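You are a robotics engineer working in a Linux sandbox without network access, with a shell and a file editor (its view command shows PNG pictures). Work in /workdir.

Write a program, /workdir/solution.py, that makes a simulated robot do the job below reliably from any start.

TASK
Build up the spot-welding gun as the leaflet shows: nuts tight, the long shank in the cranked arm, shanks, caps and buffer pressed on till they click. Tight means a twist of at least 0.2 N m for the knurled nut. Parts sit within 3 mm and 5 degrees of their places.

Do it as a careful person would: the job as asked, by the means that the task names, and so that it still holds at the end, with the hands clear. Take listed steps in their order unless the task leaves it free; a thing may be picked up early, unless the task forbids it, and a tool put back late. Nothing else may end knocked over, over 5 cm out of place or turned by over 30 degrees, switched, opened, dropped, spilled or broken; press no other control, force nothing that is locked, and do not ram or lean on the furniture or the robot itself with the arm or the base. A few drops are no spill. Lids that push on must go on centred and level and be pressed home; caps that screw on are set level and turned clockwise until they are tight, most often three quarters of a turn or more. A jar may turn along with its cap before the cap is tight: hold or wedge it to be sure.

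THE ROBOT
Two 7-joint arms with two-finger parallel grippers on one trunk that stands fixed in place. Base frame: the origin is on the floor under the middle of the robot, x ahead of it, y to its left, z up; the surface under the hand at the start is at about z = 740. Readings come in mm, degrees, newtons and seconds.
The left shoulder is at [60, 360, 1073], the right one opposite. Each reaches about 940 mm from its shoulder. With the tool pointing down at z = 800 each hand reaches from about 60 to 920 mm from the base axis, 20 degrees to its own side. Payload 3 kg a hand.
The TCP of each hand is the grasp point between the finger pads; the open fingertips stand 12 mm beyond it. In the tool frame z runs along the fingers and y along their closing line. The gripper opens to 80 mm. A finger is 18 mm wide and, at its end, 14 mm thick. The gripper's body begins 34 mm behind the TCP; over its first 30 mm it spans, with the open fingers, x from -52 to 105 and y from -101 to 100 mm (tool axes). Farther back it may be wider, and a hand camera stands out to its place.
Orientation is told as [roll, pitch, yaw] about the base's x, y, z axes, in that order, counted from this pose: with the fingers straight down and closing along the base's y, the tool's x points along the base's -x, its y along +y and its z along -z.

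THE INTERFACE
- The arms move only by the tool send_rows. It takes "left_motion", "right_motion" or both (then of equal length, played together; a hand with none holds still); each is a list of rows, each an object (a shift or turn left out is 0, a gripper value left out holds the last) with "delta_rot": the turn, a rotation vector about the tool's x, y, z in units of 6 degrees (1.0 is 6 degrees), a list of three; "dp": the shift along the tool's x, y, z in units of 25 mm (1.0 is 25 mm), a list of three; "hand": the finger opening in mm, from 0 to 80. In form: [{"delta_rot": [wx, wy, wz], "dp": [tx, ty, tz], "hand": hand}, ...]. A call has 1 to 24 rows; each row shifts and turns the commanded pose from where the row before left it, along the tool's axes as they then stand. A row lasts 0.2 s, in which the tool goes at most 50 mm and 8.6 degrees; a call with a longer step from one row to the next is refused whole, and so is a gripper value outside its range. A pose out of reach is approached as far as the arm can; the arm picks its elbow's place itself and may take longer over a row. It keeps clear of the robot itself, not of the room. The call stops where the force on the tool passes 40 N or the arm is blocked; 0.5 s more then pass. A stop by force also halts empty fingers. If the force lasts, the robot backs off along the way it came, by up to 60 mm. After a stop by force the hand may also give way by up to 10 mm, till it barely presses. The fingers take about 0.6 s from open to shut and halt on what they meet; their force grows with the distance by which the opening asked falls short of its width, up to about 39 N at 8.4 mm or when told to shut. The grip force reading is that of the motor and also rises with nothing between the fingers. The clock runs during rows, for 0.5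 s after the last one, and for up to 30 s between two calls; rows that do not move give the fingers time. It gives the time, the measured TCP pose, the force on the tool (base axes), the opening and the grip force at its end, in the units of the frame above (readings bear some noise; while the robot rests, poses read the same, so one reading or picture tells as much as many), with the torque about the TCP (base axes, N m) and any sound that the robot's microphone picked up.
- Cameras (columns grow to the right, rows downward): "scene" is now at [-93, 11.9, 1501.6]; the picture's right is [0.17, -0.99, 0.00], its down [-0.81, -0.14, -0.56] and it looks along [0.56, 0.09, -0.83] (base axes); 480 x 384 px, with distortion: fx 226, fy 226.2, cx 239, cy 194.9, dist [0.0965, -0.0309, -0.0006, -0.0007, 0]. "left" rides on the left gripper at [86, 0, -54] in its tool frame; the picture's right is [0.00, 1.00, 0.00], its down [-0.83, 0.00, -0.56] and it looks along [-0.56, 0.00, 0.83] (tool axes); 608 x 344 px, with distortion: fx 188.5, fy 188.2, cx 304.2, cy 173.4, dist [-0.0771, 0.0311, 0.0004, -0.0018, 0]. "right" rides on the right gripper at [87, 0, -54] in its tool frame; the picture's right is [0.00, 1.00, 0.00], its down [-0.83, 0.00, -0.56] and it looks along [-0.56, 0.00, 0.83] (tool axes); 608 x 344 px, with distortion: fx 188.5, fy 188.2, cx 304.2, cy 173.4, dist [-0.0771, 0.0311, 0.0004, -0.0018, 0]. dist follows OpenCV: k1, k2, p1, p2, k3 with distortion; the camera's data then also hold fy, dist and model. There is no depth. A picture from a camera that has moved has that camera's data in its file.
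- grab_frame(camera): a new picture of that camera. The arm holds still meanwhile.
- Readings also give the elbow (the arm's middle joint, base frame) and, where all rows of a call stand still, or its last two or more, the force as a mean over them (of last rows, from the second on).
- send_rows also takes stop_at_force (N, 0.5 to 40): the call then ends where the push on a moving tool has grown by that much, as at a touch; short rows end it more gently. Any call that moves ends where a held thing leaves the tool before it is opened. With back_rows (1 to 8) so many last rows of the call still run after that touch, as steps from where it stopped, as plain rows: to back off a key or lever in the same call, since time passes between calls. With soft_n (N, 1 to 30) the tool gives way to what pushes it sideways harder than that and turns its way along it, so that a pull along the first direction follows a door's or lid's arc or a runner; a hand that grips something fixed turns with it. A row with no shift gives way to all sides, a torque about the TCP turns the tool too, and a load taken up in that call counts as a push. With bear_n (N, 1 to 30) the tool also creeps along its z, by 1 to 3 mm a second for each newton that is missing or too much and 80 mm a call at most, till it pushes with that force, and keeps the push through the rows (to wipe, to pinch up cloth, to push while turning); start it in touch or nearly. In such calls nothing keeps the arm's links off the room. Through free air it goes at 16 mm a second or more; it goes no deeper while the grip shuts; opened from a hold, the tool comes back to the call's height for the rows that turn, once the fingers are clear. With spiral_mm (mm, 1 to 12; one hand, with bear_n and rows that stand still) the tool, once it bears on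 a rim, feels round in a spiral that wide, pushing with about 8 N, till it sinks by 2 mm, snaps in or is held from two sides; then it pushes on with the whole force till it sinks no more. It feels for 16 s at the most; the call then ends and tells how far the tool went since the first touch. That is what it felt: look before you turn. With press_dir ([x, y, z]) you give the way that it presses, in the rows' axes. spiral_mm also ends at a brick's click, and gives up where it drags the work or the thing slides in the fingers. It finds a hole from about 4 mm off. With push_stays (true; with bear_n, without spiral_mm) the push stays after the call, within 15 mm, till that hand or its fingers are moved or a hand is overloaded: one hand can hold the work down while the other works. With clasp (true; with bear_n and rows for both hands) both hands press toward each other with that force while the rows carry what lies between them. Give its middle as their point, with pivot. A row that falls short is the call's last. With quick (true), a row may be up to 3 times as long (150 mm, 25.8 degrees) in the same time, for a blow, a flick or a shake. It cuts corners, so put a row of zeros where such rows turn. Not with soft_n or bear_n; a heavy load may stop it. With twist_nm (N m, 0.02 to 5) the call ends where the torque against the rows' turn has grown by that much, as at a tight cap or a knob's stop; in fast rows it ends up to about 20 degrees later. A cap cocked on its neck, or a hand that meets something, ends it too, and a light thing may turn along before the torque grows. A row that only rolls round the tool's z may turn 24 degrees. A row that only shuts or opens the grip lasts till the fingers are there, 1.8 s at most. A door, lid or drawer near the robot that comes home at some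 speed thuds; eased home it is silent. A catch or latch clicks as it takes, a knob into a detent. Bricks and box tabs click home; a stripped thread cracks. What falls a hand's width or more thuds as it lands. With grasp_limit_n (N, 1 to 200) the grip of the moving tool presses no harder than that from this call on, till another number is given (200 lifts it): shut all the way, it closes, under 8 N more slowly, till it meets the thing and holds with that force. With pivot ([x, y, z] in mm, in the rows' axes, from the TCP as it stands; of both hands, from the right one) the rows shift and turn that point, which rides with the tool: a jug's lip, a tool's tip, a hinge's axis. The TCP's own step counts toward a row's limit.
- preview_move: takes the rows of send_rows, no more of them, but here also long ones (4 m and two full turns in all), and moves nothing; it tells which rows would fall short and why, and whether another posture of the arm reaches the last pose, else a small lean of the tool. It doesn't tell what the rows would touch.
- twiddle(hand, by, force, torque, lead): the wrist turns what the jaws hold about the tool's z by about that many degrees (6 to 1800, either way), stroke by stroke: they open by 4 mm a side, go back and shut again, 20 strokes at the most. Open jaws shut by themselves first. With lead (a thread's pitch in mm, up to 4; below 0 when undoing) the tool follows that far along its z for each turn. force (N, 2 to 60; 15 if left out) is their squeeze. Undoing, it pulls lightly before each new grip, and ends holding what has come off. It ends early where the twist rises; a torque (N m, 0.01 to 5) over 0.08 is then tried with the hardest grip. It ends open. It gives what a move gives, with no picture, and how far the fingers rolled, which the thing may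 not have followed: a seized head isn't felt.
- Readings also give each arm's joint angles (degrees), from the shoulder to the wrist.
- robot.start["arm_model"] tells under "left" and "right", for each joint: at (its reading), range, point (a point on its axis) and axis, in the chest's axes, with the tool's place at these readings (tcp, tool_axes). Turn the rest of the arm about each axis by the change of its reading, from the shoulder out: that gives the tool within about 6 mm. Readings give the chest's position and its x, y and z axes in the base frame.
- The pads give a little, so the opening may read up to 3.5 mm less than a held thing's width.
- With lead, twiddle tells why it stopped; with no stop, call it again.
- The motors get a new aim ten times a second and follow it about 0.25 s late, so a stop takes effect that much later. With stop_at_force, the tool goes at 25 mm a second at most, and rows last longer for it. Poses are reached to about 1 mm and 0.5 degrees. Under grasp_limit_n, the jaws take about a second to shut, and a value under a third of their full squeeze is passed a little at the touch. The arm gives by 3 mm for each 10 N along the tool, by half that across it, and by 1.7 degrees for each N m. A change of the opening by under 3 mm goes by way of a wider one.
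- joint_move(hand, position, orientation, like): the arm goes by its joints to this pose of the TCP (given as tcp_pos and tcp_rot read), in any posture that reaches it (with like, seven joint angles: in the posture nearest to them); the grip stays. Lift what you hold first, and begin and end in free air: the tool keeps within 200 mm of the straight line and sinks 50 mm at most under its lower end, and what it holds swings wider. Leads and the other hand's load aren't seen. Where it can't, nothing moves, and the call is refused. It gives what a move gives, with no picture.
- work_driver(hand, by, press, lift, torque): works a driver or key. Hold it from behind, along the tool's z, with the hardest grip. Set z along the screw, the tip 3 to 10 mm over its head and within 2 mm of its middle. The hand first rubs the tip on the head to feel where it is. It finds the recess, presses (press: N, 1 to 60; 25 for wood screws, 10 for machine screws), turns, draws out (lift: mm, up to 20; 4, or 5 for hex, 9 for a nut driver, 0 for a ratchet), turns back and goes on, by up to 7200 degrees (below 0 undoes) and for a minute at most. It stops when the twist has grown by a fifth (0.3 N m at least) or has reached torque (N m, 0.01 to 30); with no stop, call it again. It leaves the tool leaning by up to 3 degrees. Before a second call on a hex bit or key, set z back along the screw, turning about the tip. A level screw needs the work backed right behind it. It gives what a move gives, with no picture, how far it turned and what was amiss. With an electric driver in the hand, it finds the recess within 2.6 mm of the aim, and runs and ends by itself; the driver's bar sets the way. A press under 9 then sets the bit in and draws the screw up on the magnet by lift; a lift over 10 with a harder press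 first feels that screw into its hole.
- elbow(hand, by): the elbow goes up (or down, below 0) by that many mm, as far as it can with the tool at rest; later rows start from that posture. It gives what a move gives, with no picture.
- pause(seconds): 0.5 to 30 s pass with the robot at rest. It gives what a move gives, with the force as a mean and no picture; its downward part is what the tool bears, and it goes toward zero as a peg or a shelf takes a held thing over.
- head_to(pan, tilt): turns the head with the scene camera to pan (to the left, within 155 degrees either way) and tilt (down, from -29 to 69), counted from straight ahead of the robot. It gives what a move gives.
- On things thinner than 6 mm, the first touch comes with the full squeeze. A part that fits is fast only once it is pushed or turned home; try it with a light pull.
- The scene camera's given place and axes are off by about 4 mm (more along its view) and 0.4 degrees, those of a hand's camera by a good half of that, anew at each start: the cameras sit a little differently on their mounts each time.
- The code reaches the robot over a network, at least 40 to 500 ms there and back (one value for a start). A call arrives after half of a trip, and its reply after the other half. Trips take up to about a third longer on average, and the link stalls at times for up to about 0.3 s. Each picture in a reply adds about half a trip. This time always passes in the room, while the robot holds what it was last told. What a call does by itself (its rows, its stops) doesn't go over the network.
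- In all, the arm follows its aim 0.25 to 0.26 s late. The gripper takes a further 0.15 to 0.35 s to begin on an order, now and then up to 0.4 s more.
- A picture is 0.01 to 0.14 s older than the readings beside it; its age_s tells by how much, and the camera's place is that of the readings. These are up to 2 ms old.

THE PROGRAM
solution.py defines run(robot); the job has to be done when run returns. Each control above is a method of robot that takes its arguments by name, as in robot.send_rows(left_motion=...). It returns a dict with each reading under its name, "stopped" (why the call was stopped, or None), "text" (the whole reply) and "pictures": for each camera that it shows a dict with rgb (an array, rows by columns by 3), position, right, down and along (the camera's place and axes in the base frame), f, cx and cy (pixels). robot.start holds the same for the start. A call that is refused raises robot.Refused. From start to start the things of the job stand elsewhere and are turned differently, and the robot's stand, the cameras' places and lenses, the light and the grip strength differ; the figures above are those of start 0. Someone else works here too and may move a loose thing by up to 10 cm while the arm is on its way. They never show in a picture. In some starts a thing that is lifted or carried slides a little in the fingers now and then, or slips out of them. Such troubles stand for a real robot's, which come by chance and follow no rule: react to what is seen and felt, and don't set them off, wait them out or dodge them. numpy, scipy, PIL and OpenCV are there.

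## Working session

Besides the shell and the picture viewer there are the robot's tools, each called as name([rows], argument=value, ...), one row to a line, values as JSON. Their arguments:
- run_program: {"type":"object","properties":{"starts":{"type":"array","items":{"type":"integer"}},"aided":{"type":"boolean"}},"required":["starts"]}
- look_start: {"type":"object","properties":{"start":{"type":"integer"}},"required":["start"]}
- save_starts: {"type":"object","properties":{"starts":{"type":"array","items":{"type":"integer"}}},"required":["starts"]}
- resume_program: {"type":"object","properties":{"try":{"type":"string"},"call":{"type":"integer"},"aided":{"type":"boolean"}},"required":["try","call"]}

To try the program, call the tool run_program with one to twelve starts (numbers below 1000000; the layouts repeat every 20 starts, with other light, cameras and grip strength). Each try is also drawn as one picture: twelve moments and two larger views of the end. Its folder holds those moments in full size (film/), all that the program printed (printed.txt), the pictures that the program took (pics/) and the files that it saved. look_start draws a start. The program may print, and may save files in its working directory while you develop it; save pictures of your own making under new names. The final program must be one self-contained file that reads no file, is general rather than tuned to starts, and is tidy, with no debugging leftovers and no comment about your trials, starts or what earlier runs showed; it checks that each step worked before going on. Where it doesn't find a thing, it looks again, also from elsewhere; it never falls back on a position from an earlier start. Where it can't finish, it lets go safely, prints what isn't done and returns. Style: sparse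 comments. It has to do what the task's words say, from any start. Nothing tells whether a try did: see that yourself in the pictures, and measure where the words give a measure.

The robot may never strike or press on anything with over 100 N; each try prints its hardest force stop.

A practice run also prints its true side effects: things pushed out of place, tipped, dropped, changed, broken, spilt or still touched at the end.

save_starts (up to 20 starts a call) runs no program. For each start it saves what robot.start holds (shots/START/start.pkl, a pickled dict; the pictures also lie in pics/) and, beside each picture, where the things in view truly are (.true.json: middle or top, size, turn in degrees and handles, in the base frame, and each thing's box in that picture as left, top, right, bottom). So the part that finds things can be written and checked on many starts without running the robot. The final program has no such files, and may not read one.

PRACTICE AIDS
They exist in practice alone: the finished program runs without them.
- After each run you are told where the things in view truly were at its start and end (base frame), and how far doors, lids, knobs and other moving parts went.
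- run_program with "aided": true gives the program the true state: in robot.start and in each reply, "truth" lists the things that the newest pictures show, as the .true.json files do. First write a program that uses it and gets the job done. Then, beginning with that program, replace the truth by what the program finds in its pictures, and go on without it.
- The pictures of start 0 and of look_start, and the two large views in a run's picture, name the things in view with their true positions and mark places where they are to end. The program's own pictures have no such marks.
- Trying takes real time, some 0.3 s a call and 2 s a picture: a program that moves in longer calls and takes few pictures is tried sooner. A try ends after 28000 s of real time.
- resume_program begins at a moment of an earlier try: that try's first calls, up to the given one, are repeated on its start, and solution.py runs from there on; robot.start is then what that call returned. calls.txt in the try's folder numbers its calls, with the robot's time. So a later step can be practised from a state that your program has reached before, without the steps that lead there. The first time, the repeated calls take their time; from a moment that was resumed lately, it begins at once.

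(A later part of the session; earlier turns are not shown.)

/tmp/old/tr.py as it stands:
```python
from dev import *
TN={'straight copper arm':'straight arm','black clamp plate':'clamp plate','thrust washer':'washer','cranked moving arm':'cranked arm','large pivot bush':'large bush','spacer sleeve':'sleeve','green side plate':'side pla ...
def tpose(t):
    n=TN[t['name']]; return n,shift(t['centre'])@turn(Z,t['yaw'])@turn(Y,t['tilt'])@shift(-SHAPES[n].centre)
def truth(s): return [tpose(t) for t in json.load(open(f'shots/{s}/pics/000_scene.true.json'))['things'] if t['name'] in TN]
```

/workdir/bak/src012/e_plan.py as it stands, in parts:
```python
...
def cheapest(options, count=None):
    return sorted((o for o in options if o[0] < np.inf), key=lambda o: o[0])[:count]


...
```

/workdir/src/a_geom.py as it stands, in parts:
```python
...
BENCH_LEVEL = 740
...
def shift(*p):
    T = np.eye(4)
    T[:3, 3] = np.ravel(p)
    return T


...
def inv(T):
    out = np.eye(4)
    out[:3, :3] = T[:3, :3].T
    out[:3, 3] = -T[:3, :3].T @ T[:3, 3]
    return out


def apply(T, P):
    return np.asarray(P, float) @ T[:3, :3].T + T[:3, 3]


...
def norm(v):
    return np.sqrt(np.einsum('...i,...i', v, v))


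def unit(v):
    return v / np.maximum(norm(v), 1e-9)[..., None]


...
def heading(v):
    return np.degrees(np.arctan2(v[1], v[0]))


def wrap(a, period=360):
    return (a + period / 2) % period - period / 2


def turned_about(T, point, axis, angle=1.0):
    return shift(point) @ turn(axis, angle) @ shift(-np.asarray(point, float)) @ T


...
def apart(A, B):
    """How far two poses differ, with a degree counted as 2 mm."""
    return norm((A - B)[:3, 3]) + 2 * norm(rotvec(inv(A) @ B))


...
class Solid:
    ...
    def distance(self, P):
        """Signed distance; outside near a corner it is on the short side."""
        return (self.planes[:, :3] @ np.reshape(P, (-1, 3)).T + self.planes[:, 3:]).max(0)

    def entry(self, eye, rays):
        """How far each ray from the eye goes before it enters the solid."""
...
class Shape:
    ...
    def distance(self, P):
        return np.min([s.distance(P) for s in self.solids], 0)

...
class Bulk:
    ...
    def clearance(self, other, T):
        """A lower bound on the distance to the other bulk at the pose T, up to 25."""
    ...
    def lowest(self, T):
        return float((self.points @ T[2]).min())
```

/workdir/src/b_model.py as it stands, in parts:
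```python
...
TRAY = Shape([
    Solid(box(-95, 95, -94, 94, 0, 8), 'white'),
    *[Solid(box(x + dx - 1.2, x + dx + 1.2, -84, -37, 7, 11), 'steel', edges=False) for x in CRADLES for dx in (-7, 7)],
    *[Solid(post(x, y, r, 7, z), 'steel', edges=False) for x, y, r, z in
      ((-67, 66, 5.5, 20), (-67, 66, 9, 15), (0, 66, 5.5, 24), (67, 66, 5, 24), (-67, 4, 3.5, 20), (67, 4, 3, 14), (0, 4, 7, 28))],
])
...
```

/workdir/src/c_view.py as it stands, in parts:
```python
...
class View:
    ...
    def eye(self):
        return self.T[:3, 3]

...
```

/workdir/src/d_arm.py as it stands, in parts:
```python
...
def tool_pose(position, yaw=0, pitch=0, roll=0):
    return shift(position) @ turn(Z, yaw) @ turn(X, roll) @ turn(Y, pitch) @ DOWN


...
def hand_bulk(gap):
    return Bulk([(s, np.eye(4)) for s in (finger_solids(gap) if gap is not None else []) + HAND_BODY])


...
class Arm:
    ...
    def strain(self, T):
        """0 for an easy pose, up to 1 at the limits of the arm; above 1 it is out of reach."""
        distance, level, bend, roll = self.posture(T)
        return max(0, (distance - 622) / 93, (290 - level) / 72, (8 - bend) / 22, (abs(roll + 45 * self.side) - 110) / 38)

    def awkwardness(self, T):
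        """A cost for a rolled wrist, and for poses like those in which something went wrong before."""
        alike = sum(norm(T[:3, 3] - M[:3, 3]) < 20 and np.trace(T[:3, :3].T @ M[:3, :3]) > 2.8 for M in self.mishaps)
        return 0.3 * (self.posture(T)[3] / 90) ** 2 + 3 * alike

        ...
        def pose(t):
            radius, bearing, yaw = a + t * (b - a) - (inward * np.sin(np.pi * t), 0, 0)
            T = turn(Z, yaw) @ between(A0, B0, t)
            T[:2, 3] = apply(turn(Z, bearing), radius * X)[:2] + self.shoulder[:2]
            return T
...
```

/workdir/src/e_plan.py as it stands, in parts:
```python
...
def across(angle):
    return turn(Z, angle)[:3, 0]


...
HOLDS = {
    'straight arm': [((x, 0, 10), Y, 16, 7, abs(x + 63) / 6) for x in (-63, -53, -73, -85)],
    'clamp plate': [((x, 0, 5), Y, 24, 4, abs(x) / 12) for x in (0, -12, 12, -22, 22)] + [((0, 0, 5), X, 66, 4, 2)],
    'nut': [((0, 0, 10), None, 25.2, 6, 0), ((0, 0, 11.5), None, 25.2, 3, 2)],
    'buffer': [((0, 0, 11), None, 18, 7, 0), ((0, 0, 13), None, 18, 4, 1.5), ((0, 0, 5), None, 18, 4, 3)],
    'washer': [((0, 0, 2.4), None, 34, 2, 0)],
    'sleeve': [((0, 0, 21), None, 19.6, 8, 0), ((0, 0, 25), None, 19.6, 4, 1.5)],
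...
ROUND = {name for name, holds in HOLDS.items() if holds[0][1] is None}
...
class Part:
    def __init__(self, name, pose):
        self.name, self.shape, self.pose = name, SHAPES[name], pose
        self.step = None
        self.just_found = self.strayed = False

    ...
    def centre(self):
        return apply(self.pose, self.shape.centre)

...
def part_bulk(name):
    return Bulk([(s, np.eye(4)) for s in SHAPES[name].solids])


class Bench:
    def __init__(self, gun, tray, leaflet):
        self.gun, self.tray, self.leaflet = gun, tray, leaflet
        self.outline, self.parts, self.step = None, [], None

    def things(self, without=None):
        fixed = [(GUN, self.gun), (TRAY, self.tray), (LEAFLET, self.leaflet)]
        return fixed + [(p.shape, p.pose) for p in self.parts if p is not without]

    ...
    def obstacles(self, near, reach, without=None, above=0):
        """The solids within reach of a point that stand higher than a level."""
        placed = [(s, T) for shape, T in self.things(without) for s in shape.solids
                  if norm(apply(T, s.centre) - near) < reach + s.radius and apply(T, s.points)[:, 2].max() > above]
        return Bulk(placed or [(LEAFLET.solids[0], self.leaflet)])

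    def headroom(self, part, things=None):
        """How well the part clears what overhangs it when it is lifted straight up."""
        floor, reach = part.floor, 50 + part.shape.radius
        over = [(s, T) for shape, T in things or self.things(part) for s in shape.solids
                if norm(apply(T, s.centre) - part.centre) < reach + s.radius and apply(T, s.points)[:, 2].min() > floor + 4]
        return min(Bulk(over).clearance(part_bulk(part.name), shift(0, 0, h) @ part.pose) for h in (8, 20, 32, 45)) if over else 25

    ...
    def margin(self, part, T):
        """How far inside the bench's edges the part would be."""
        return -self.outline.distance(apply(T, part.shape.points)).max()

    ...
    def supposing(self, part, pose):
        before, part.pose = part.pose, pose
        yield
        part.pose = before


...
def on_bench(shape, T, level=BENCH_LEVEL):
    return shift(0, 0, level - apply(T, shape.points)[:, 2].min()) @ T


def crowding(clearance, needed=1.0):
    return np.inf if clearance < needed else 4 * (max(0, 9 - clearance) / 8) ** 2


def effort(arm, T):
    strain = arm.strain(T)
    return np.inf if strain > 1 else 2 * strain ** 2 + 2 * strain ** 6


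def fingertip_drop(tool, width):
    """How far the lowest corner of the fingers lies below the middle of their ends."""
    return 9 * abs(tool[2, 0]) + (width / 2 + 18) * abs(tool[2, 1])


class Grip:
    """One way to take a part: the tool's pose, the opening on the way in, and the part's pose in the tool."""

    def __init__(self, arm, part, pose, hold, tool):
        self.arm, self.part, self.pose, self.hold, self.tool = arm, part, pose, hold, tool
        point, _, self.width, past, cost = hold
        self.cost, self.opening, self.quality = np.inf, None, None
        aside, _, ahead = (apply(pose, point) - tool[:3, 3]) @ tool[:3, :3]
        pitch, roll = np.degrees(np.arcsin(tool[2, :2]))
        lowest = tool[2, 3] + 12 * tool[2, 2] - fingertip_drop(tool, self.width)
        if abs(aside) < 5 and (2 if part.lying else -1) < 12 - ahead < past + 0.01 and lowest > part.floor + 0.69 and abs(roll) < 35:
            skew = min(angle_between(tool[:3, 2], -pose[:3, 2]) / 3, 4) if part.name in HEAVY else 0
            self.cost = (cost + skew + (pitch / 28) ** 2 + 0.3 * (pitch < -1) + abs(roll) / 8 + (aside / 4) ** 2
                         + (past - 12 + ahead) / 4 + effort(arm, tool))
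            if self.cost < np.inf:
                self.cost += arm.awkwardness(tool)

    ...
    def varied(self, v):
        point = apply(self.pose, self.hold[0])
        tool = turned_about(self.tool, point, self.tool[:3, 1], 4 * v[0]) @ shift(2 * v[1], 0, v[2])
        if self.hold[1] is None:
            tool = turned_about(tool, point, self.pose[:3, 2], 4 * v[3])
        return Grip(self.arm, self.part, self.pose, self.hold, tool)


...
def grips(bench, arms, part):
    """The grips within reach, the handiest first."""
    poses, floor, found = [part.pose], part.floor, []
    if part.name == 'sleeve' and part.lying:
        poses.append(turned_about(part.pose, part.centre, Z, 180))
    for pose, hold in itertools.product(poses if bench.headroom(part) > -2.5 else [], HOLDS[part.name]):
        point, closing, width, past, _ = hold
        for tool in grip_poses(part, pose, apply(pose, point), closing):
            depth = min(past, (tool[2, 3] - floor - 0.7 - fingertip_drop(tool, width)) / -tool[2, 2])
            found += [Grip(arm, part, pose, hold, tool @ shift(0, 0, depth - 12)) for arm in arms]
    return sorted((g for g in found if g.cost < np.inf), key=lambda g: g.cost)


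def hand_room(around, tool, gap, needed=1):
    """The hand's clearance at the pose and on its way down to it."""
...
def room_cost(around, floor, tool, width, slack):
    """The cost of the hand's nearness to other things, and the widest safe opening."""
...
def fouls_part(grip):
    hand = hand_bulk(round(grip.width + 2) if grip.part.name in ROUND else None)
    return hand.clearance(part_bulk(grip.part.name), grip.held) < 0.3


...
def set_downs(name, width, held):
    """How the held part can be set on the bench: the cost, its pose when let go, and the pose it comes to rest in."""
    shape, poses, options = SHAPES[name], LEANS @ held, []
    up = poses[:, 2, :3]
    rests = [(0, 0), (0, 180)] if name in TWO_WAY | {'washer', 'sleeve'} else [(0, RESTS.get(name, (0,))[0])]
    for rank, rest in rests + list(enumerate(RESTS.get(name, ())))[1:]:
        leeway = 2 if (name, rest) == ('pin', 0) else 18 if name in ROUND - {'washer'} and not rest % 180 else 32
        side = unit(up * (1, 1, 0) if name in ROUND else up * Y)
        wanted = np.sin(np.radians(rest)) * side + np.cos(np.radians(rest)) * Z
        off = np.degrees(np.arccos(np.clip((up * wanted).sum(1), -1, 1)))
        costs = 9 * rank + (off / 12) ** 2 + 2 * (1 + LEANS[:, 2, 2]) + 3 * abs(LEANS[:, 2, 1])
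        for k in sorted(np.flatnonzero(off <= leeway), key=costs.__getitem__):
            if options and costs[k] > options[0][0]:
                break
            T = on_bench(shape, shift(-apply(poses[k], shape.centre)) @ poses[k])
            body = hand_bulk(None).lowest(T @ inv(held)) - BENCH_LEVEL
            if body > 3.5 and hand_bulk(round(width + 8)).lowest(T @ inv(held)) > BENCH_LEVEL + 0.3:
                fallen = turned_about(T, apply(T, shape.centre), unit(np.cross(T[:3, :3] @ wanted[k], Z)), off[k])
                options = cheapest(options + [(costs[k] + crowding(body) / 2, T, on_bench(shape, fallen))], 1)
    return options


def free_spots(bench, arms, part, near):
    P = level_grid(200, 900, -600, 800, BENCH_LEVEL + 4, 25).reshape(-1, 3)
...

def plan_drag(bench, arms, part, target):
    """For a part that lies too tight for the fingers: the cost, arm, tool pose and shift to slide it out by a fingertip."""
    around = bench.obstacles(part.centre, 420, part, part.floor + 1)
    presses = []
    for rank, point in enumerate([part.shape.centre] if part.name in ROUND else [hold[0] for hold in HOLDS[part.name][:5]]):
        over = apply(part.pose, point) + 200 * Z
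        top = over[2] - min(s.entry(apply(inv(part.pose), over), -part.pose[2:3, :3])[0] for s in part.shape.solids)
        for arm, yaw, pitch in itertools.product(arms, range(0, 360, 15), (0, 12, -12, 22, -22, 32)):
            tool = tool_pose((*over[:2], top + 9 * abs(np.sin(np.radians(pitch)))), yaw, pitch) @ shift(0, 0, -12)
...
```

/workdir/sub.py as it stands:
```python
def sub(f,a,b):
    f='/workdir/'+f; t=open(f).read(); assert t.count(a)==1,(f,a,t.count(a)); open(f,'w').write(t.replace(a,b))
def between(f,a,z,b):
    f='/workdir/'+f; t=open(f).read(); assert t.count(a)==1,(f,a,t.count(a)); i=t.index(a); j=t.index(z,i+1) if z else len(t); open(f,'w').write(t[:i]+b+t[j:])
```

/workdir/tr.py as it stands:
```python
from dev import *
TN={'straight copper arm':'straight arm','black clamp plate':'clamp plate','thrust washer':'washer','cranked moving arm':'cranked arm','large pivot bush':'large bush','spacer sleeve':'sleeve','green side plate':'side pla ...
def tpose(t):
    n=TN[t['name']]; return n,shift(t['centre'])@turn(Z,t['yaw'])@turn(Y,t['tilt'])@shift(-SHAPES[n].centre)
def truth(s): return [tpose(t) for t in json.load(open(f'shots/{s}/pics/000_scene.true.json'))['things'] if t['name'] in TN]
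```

```bash
cd /workdir && python lg.py 015_start27 8 | cut -c1-220 | head -40; cat lay.py | head -30; grep -n "floor" src/*.py | cut -c1-170
```

```text
STEP 8 small bush t797.2 pic63
  register p64 host [-0.3 0.3 35.0] -0.5  <T[-0.0 0.4 -0.4] t1 y-0>
  swing calls 3
 choose 10.0 fit L-26/0 y-27 small bush [848.4 -7.8 747.4] t0 <T[-0.4 -0.2 -0.4] t0> 7s
  approach p65 q0.84 off [-0.1 0.0 -0.0] 0.0  <T[-0.3 -0.2 -0.4] t0>
  take gap 17.5/20.0 q0.72  <T[0.3 0.1 -1.4] t1>
 !travel failed left [806.0 232.4 842.9] [846.4 -7.8 876.7] None
 !bring failed gap 0.0
 !search small bush [846.4 -7.8 775.0]
 !review 3 last p69 forgot [] found ['small bush [751.9 40.0 747.0] t0 <T[-2.9 2.0 0.0] t180>'] missing []
  register p70 host [-0.4 0.3 35.0] -0.6  <T[-0.2 0.3 -0.4] t1 y-0>
  swing calls 3
 choose 3.3 fit L0/0 y-90 small bush [751.9 40.0 747.0] t0 <T[-2.9 2.0 0.0] t180> 1s
  approach p71 q0.27 off [0.5 1.2 -0.0] 0.0  <T[-3.4 0.9 0.0] t180>
 !search small bush [751.9 40.0 747.0]
 !review 3 last p74 forgot [] found ['small bush [752.8 42.4 746.9] t180 <T[-0.8 -0.4 0.1] t180>'] missing []
 !take failed
  register p75 host [-0.7 0.3 35.0] -0.6  <T[-0.1 0.0 -0.4] t1 y-0>
  swing calls 2
 choose 40.5 relay R-13/0 y84 small bush [752.8 42.4 746.9] t180 <T[-0.8 -0.4 0.1] t180> 10s
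  approach p76 q0.75 off [-1.0 1.0 0.0] 0.0  <T[0.2 -1.5 0.1] t180>
  take gap 18.0/20.0 q0.68  <T[0.6 -0.8 -0.9] t180>
 !set_down
 !search small bush [551.5 151.7 747.9]
 !review 3 last p80 forgot [] found ['small bush [551.3 151.1 746.9] t180'] missing []
  register p81 host [-0.3 0.4 35.0] -0.6 
  swing calls 2
 choose 37.4 relay L0/0 y-15 small bush [551.3 151.1 746.9] t180 10s
  approach p82 q0.76 off [0.7 -0.4 0.0] 0.0 
  take gap 18.0/20.0 q0.68  <T[-1.2 0.5 -1.3] t180>
 !set_down
 !search small bush [549.5 149.4 747.7]
 !review 3 last p86 forgot [] found ['small bush [548.6 149.0 746.9] t180'] missing []
  register p87 host [-0.5 0.5 35.0] -0.6 
  swing calls 2
 choose 37.4 relay L0/0 y-15 small bush [548.6 149.0 746.9] t180 11s
  approach p88 q0.76 off [0.7 -0.4 0.0] 0.0 
  take gap 18.6/20.0 q0.69  <T[-0.8 -0.6 -1.3] t180>
 !set_down
 !search small bush [553.2 149.4 747.8]
from tr import *
FIX=pickle.load(open('fix.pkl','rb'))
def fake_arms(s):
    class Fake: start=pickle.load(open(f'shots/{s%20}/start.pkl','rb')); Refused=Exception
    return Arm(Fake,'left',[]),Arm(Fake,'right',[])
def layout(s):
    L,R=fake_arms(s); g,tr,lf=FIX[s]
    G=at(496+50*round((g[0,3]-496)/50),90+50*round((g[1,3]-93)/50),740,-90); d=shift(G[:3,3]-g[:3,3])
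    b=Bench(G,d@tr,d@lf); b.parts=[Part(n,T) for n,T in truth(s)]
    for p in b.parts:
        if abs(p.pose[2,2])<0.99: p.pose=shift(0,0,740-p.floor)@p.pose
        if p.name=='washer': b.tray=shift(p.pose[:3,3]*(1,1,0)-apply(b.tray,(-67,66,0))*(1,1,0))@b.tray
    for n,x,y,k in (('short shank',-72.5,-82.4,-1),('long shank',-25,-31,1),('cap',24,-70.3,-1),('cap',71.5,-50,1)):
        b.parts.append(Part(n,b.tray@shift(x,y,16.3)@turn(X,90*k)))
    return b,L,R
src/e_plan.py:61:    def floor(self):
src/e_plan.py:114:        floor, reach = part.floor, 50 + part.shape.radius
src/e_plan.py:116:                if norm(apply(T, s.centre) - part.centre) < reach + s.radius and apply(T, s.points)[:, 2].min() > floor + 4]
src/e_plan.py:168:        if abs(aside) < 5 and (2 if part.lying else -1) < 12 - ahead < past + 0.01 and lowest > part.floor + 0.69 and abs(roll) < 35:
src/e_plan.py:205:    poses, floor, found = [part.pose], part.floor, []
src/e_plan.py:211:            depth = min(past, (tool[2, 3] - floor - 0.7 - fingertip_drop(tool, width)) / -tool[2, 2])
src/e_plan.py:225:def room_cost(around, floor, tool, width, slack):
src/e_plan.py:228:    if hand_bulk(None).lowest(tool) > floor + 3:
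src/e_plan.py:245:    cost, grip.opening = room_cost(around, grip.part.floor, grip.tool, grip.width, (14, 9, 5))
src/e_plan.py:250:    return bench.obstacles(part.centre, 260, part, part.floor + 1)
src/e_plan.py:258:        if grip.cost == np.inf or hand_bulk(None).lowest(grip.tool) < part.floor + 3 or fouls_part(grip):
src/e_plan.py:400:    around = bench.obstacles(part.centre, 420, part, part.floor + 1)
src/e_plan.py:409:                presses.append((cost + room_cost(around, part.floor, tool, 0, (2,))[0], arm, tool))
src/h_parts.py:61:        distance = np.min([part.shape.distance(apply(inv(part.pose), ground[near] + z * Z)) for z in (part.floor + 4, part.centre[2])], 0)
src/h_parts.py:92:    low, high = np.floor(corners.min(0) - (2, 2, 0)).astype(int), np.ceil(corners.max(0) + (3, 3, 0)).astype(int)
src/h_parts.py:135:    floor, under = apply(T, shape.points)[:, 2].min(), apply(T, shape.centre)
src/h_parts.py:140:            if abs(top - floor) < 10 and solid.distance(apply(inv(pose), [(*under[:2], top - 0.5)]))[0] < 0:
src/h_parts.py:142:    levels = levels or [BENCH_LEVEL if floor < BENCH_LEVEL + 10 else floor]
src/h_parts.py:143:    return [shift(0, 0, level - floor) @ T for level in levels]
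```

```bash
cd /workdir && python - <<'E'
from sub import *
f='src/e_plan.py'
sub(f,"'washer': [((0, 0, 2.4), None, 34, 2, 0)],","'washer': [((0, 0, 2.4), None, 34, 8, 0)],")
sub(f,"    def headroom(self","""    def ground(self, part):
        \"\"\"The level that the fingers have to stay above; the tray's pegs leave room under a part.\"\"\"
        on_tray = TRAY.solids[0].distance(apply(inv(self.tray), (*part.centre[:2], BENCH_LEVEL + 4)))[0] < 0
        return min(part.floor, BENCH_LEVEL + 8) if on_tray else part.floor

    def levels_under(self, point, without=None):
        \"\"\"The heights of the surfaces that lie over and under the point.\"\"\"
        levels = {BENCH_LEVEL}
        for shape, T in self.things(without):
            for solid in shape.solids if norm((apply(T, shape.centre) - point)[:2]) < shape.radius else []:
                top = apply(T, solid.points)[:, 2].max()
                if solid.distance(apply(inv(T), (*point[:2], top - 0.5)))[0] < 0:
                    levels.add(round(top, 1))
        return levels

    def headroom(self""")
sub(f,"""    def __init__(self, arm, part, pose, hold, tool):
        self.arm, self.part, self.pose, self.hold, self.tool = arm, part, pose, hold, tool""","""    def __init__(self, arm, part, pose, hold, tool, ground):
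        self.arm, self.part, self.pose, self.hold, self.tool, self.ground = arm, part, pose, hold, tool, ground""")
sub(f,"lowest > part.floor + 0.69","lowest > ground + 0.69")
sub(f,"return Grip(self.arm, self.part, self.pose, self.hold, tool)","return Grip(self.arm, self.part, self.pose, self.hold, tool, self.ground)")
sub(f,"poses, floor, found = [part.pose], part.floor, []","poses, ground, found = [part.pose], bench.ground(part), []")
sub(f,"(tool[2, 3] - floor - 0.7 - fingertip_drop(tool, width))","(tool[2, 3] - ground - 0.7 - fingertip_drop(tool, width))")
sub(f,"tool @ shift(0, 0, depth - 12)) for arm","tool @ shift(0, 0, depth - 12), ground) for arm")
sub(f,"room_cost(around, grip.part.floor, grip.tool","room_cost(around, grip.ground, grip.tool")
sub(f,"return bench.obstacles(part.centre, 260, part, part.floor + 1)","return bench.obstacles(part.centre, 260, part, bench.ground(part) + 1)")
sub(f,"hand_bulk(None).lowest(grip.tool) < part.floor + 3 or","hand_bulk(None).lowest(grip.tool) < grip.ground + 3 or")
between(f,"            body = hand_bulk(None).lowest(T @ inv(held)) - BENCH_LEVEL","    return options\n\n\ndef free_spots","""            body, fingers = (hand_bulk(gap).lowest(T @ inv(held)) - BENCH_LEVEL for gap in (None, round(width + 8)))
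            lift = 0 if body > 3.5 and fingers > 0.3 else max(6 - body, 3 - fingers)
            # A small part that is to fall on its side anyway may be let go from a little higher.
            if lift <= (14 if name in ROUND and rest % 180 else 0):
                fallen = turned_about(T, apply(T, shape.centre), unit(np.cross(T[:3, :3] @ wanted[k], Z)), off[k])
                cost = costs[k] + crowding(body + lift) / 2 + lift / 2
                options = cheapest(options + [(cost, shift(0, 0, lift) @ T, on_bench(shape, fallen))], 1)
""")
between(f,"def plan_drag(",None,'''def presses_on(part):
    """The costs and poses of a shut hand that presses on top of the part."""
    for rank, point in enumerate([part.shape.centre] if part.name in ROUND else [hold[0] for hold in HOLDS[part.name][-5:]]):
        over = apply(part.pose, point) + 200 * Z
        top = over[2] - min(s.entry(apply(inv(part.pose), over), -part.pose[2:3, :3])[0] for s in part.shape.solids)
        for yaw, pitch in itertools.product(range(0, 360, 15), (0, 12, -12, 22, -22, 32)):
            tool = tool_pose((*over[:2], top + 9 * abs(np.sin(np.radians(pitch)))), yaw, pitch) @ shift(0, 0, -12)
            yield (pitch / 20) ** 2 + rank / 2, tool


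def pushes_on(part, way):
    """The costs and poses of a shut hand that stands behind a small part to push it that way."""
    P = apply(part.pose, part.shape.points) - part.centre
    for yaw, pitch, height in itertools.product(range(0, 360, 15), (0, 15, -15), (-0.6, 0, 0.5) if part.name in ROUND else ()):
        tool = tool_pose(part.centre + height * P[:, 2].max() * Z, way + yaw, pitch) @ shift(0, 0, -12)
        fingers = np.array([(x, y, z) for x in (-9, 9) for y in (-15, 15) for z in (4, 12)]) @ tool[:3, :3].T + 12 * -tool[:3, 2]
        back = (fingers @ across(way)).max() - (P @ across(way)).min() + 2.5
        if tool[2, 3] + 12 * tool[2, 2] - fingertip_drop(tool, 0) > part.floor + 1.5:
            yield 2 + (wrap(yaw, 90) / 25) ** 2 + (pitch / 20) ** 2 + 3 * max(height, 0), shift(-back * across(way)) @ tool


def slides(bench, part, way, around):
    """How far the part can slide that way, and the shift to where it comes to rest, which may be on a lower level."""
    bulk, drop = part_bulk(part.name), 0
    start = min(around(0).clearance(bulk, part.pose), 0.5)
    for length in range(5, 181, 5):
        move = shift(length * across(way) - drop * Z)
        if around(drop).clearance(bulk, move @ part.pose) < start - 1.2 or bench.margin(part, move @ part.pose) < 15:
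            return
        if length in (15, 30, 45, 60, 90, 120, 150, 180):
            under = [level for level in bench.levels_under(apply(move, part.centre), part) if level < part.floor + 3]
            fall = round(max(part.floor - max(under + [BENCH_LEVEL]), 0))
            if fall < 3 or around(fall).clearance(bulk, shift(length * across(way) - fall * Z) @ part.pose) > 0:
                yield length, fall * (fall >= 3)
                if fall >= 3 and part.name in ROUND:
                    return


def plan_drag(bench, arms, part):
    """For a part that lies too tight for the fingers: the cost, arm, tool pose and shift to slide it out by a fingertip,
    and whether that presses on its top."""
    around = functools.cache(lambda fall: bench.obstacles(part.centre, 420, part, part.floor - fall + 1))
    with bench.supposing(part, part.pose):
        samples = []
        for grip in grips(bench, arms, part, True):
            if len(samples) < 40 and not fouls_part(grip) and all(apart(grip.tool, other.tool) > 35 for other in samples):
                samples.append(grip)

    def tightness(move, fall):
        best = 22 - min(around(fall).clearance(part_bulk(part.name), move @ part.pose), 25) / 3
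        for grip in samples:
            cost = grip.cost + min(min(effort(arm, move @ grip.tool) for arm in arms), 30) - effort(grip.arm, grip.tool)
            if cost < best:
                best = min(best, cost + 1.5 * crowding(hand_room(around(fall), move @ grip.tool, grip.width + 9, -4), -np.inf))
        return best

    def usable(options):
        options = [(cost + effort(arm, tool) + arm.awkwardness(tool), arm, tool) for cost, tool in options for arm in arms]
        return cheapest((cost + room_cost(around(0), part.floor, tool, 0, (2,))[0] / 2, arm, tool) for cost, arm, tool in cheapest(options))

    on_top, now, ends = usable(presses_on(part)), tightness(np.eye(4), 0), []
    for way in heading(part.pose[:3, 2]) * part.lying + np.arange(0, 360, 22.5):
        for length, fall in slides(bench, part, way, around):
            cost = tightness(shift(length * across(way) - fall * Z), fall)
            if cost < now - 0.5:
                ends.append((cost + length / 50 + fall / 10, way, length))
    behind, best = functools.cache(lambda way: usable(pushes_on(part, way))), (np.inf,)
    for cost, way, length in cheapest(ends):
        if cost >= best[0]:
            break
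        rolling = 8 * part.lying * abs(across(way + 90) @ part.pose[:3, 2]) + 2 * part.lying
        options = [(c + rolling, arm, tool, True) for c, arm, tool in on_top] + [(*o, False) for o in behind(way)]
        for extra, arm, tool, pressing in cheapest(options):
            if cost + extra >= best[0]:
                break
            path = [shift(s * across(way)) @ tool for s in np.arange(length + 3, 0, -7)]
            if arm.strain(path[0]) < 1 and all(around(0).clearance(hand_bulk(2), T) > 1.2 for T in path):
                best = cost + extra, arm, tool, (length + 2.5 * (not pressing)) * across(way), pressing
    return best
''')
E
grep -n "def grips" -A16 src/e_plan.py
```

```text
218:def grips(bench, arms, part):
219-    """The grips within reach, the handiest first."""
220-    poses, ground, found = [part.pose], bench.ground(part), []
221-    if part.name == 'sleeve' and part.lying:
222-        poses.append(turned_about(part.pose, part.centre, Z, 180))
223-    for pose, hold in itertools.product(poses if bench.headroom(part) > -2.5 else [], HOLDS[part.name]):
224-        point, closing, width, past, _ = hold
225-        for tool in grip_poses(part, pose, apply(pose, point), closing):
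226-            depth = min(past, (tool[2, 3] - ground - 0.7 - fingertip_drop(tool, width)) / -tool[2, 2])
227-            found += [Grip(arm, part, pose, hold, tool @ shift(0, 0, depth - 12), ground) for arm in arms]
228-    return sorted((g for g in found if g.cost < np.inf), key=lambda g: g.cost)
229-
230-
231-def hand_room(around, tool, gap, needed=1):
232-    """The hand's clearance at the pose and on its way down to it."""
233-    room = 25
234-    for height in (0, 12, 26, 45):
```

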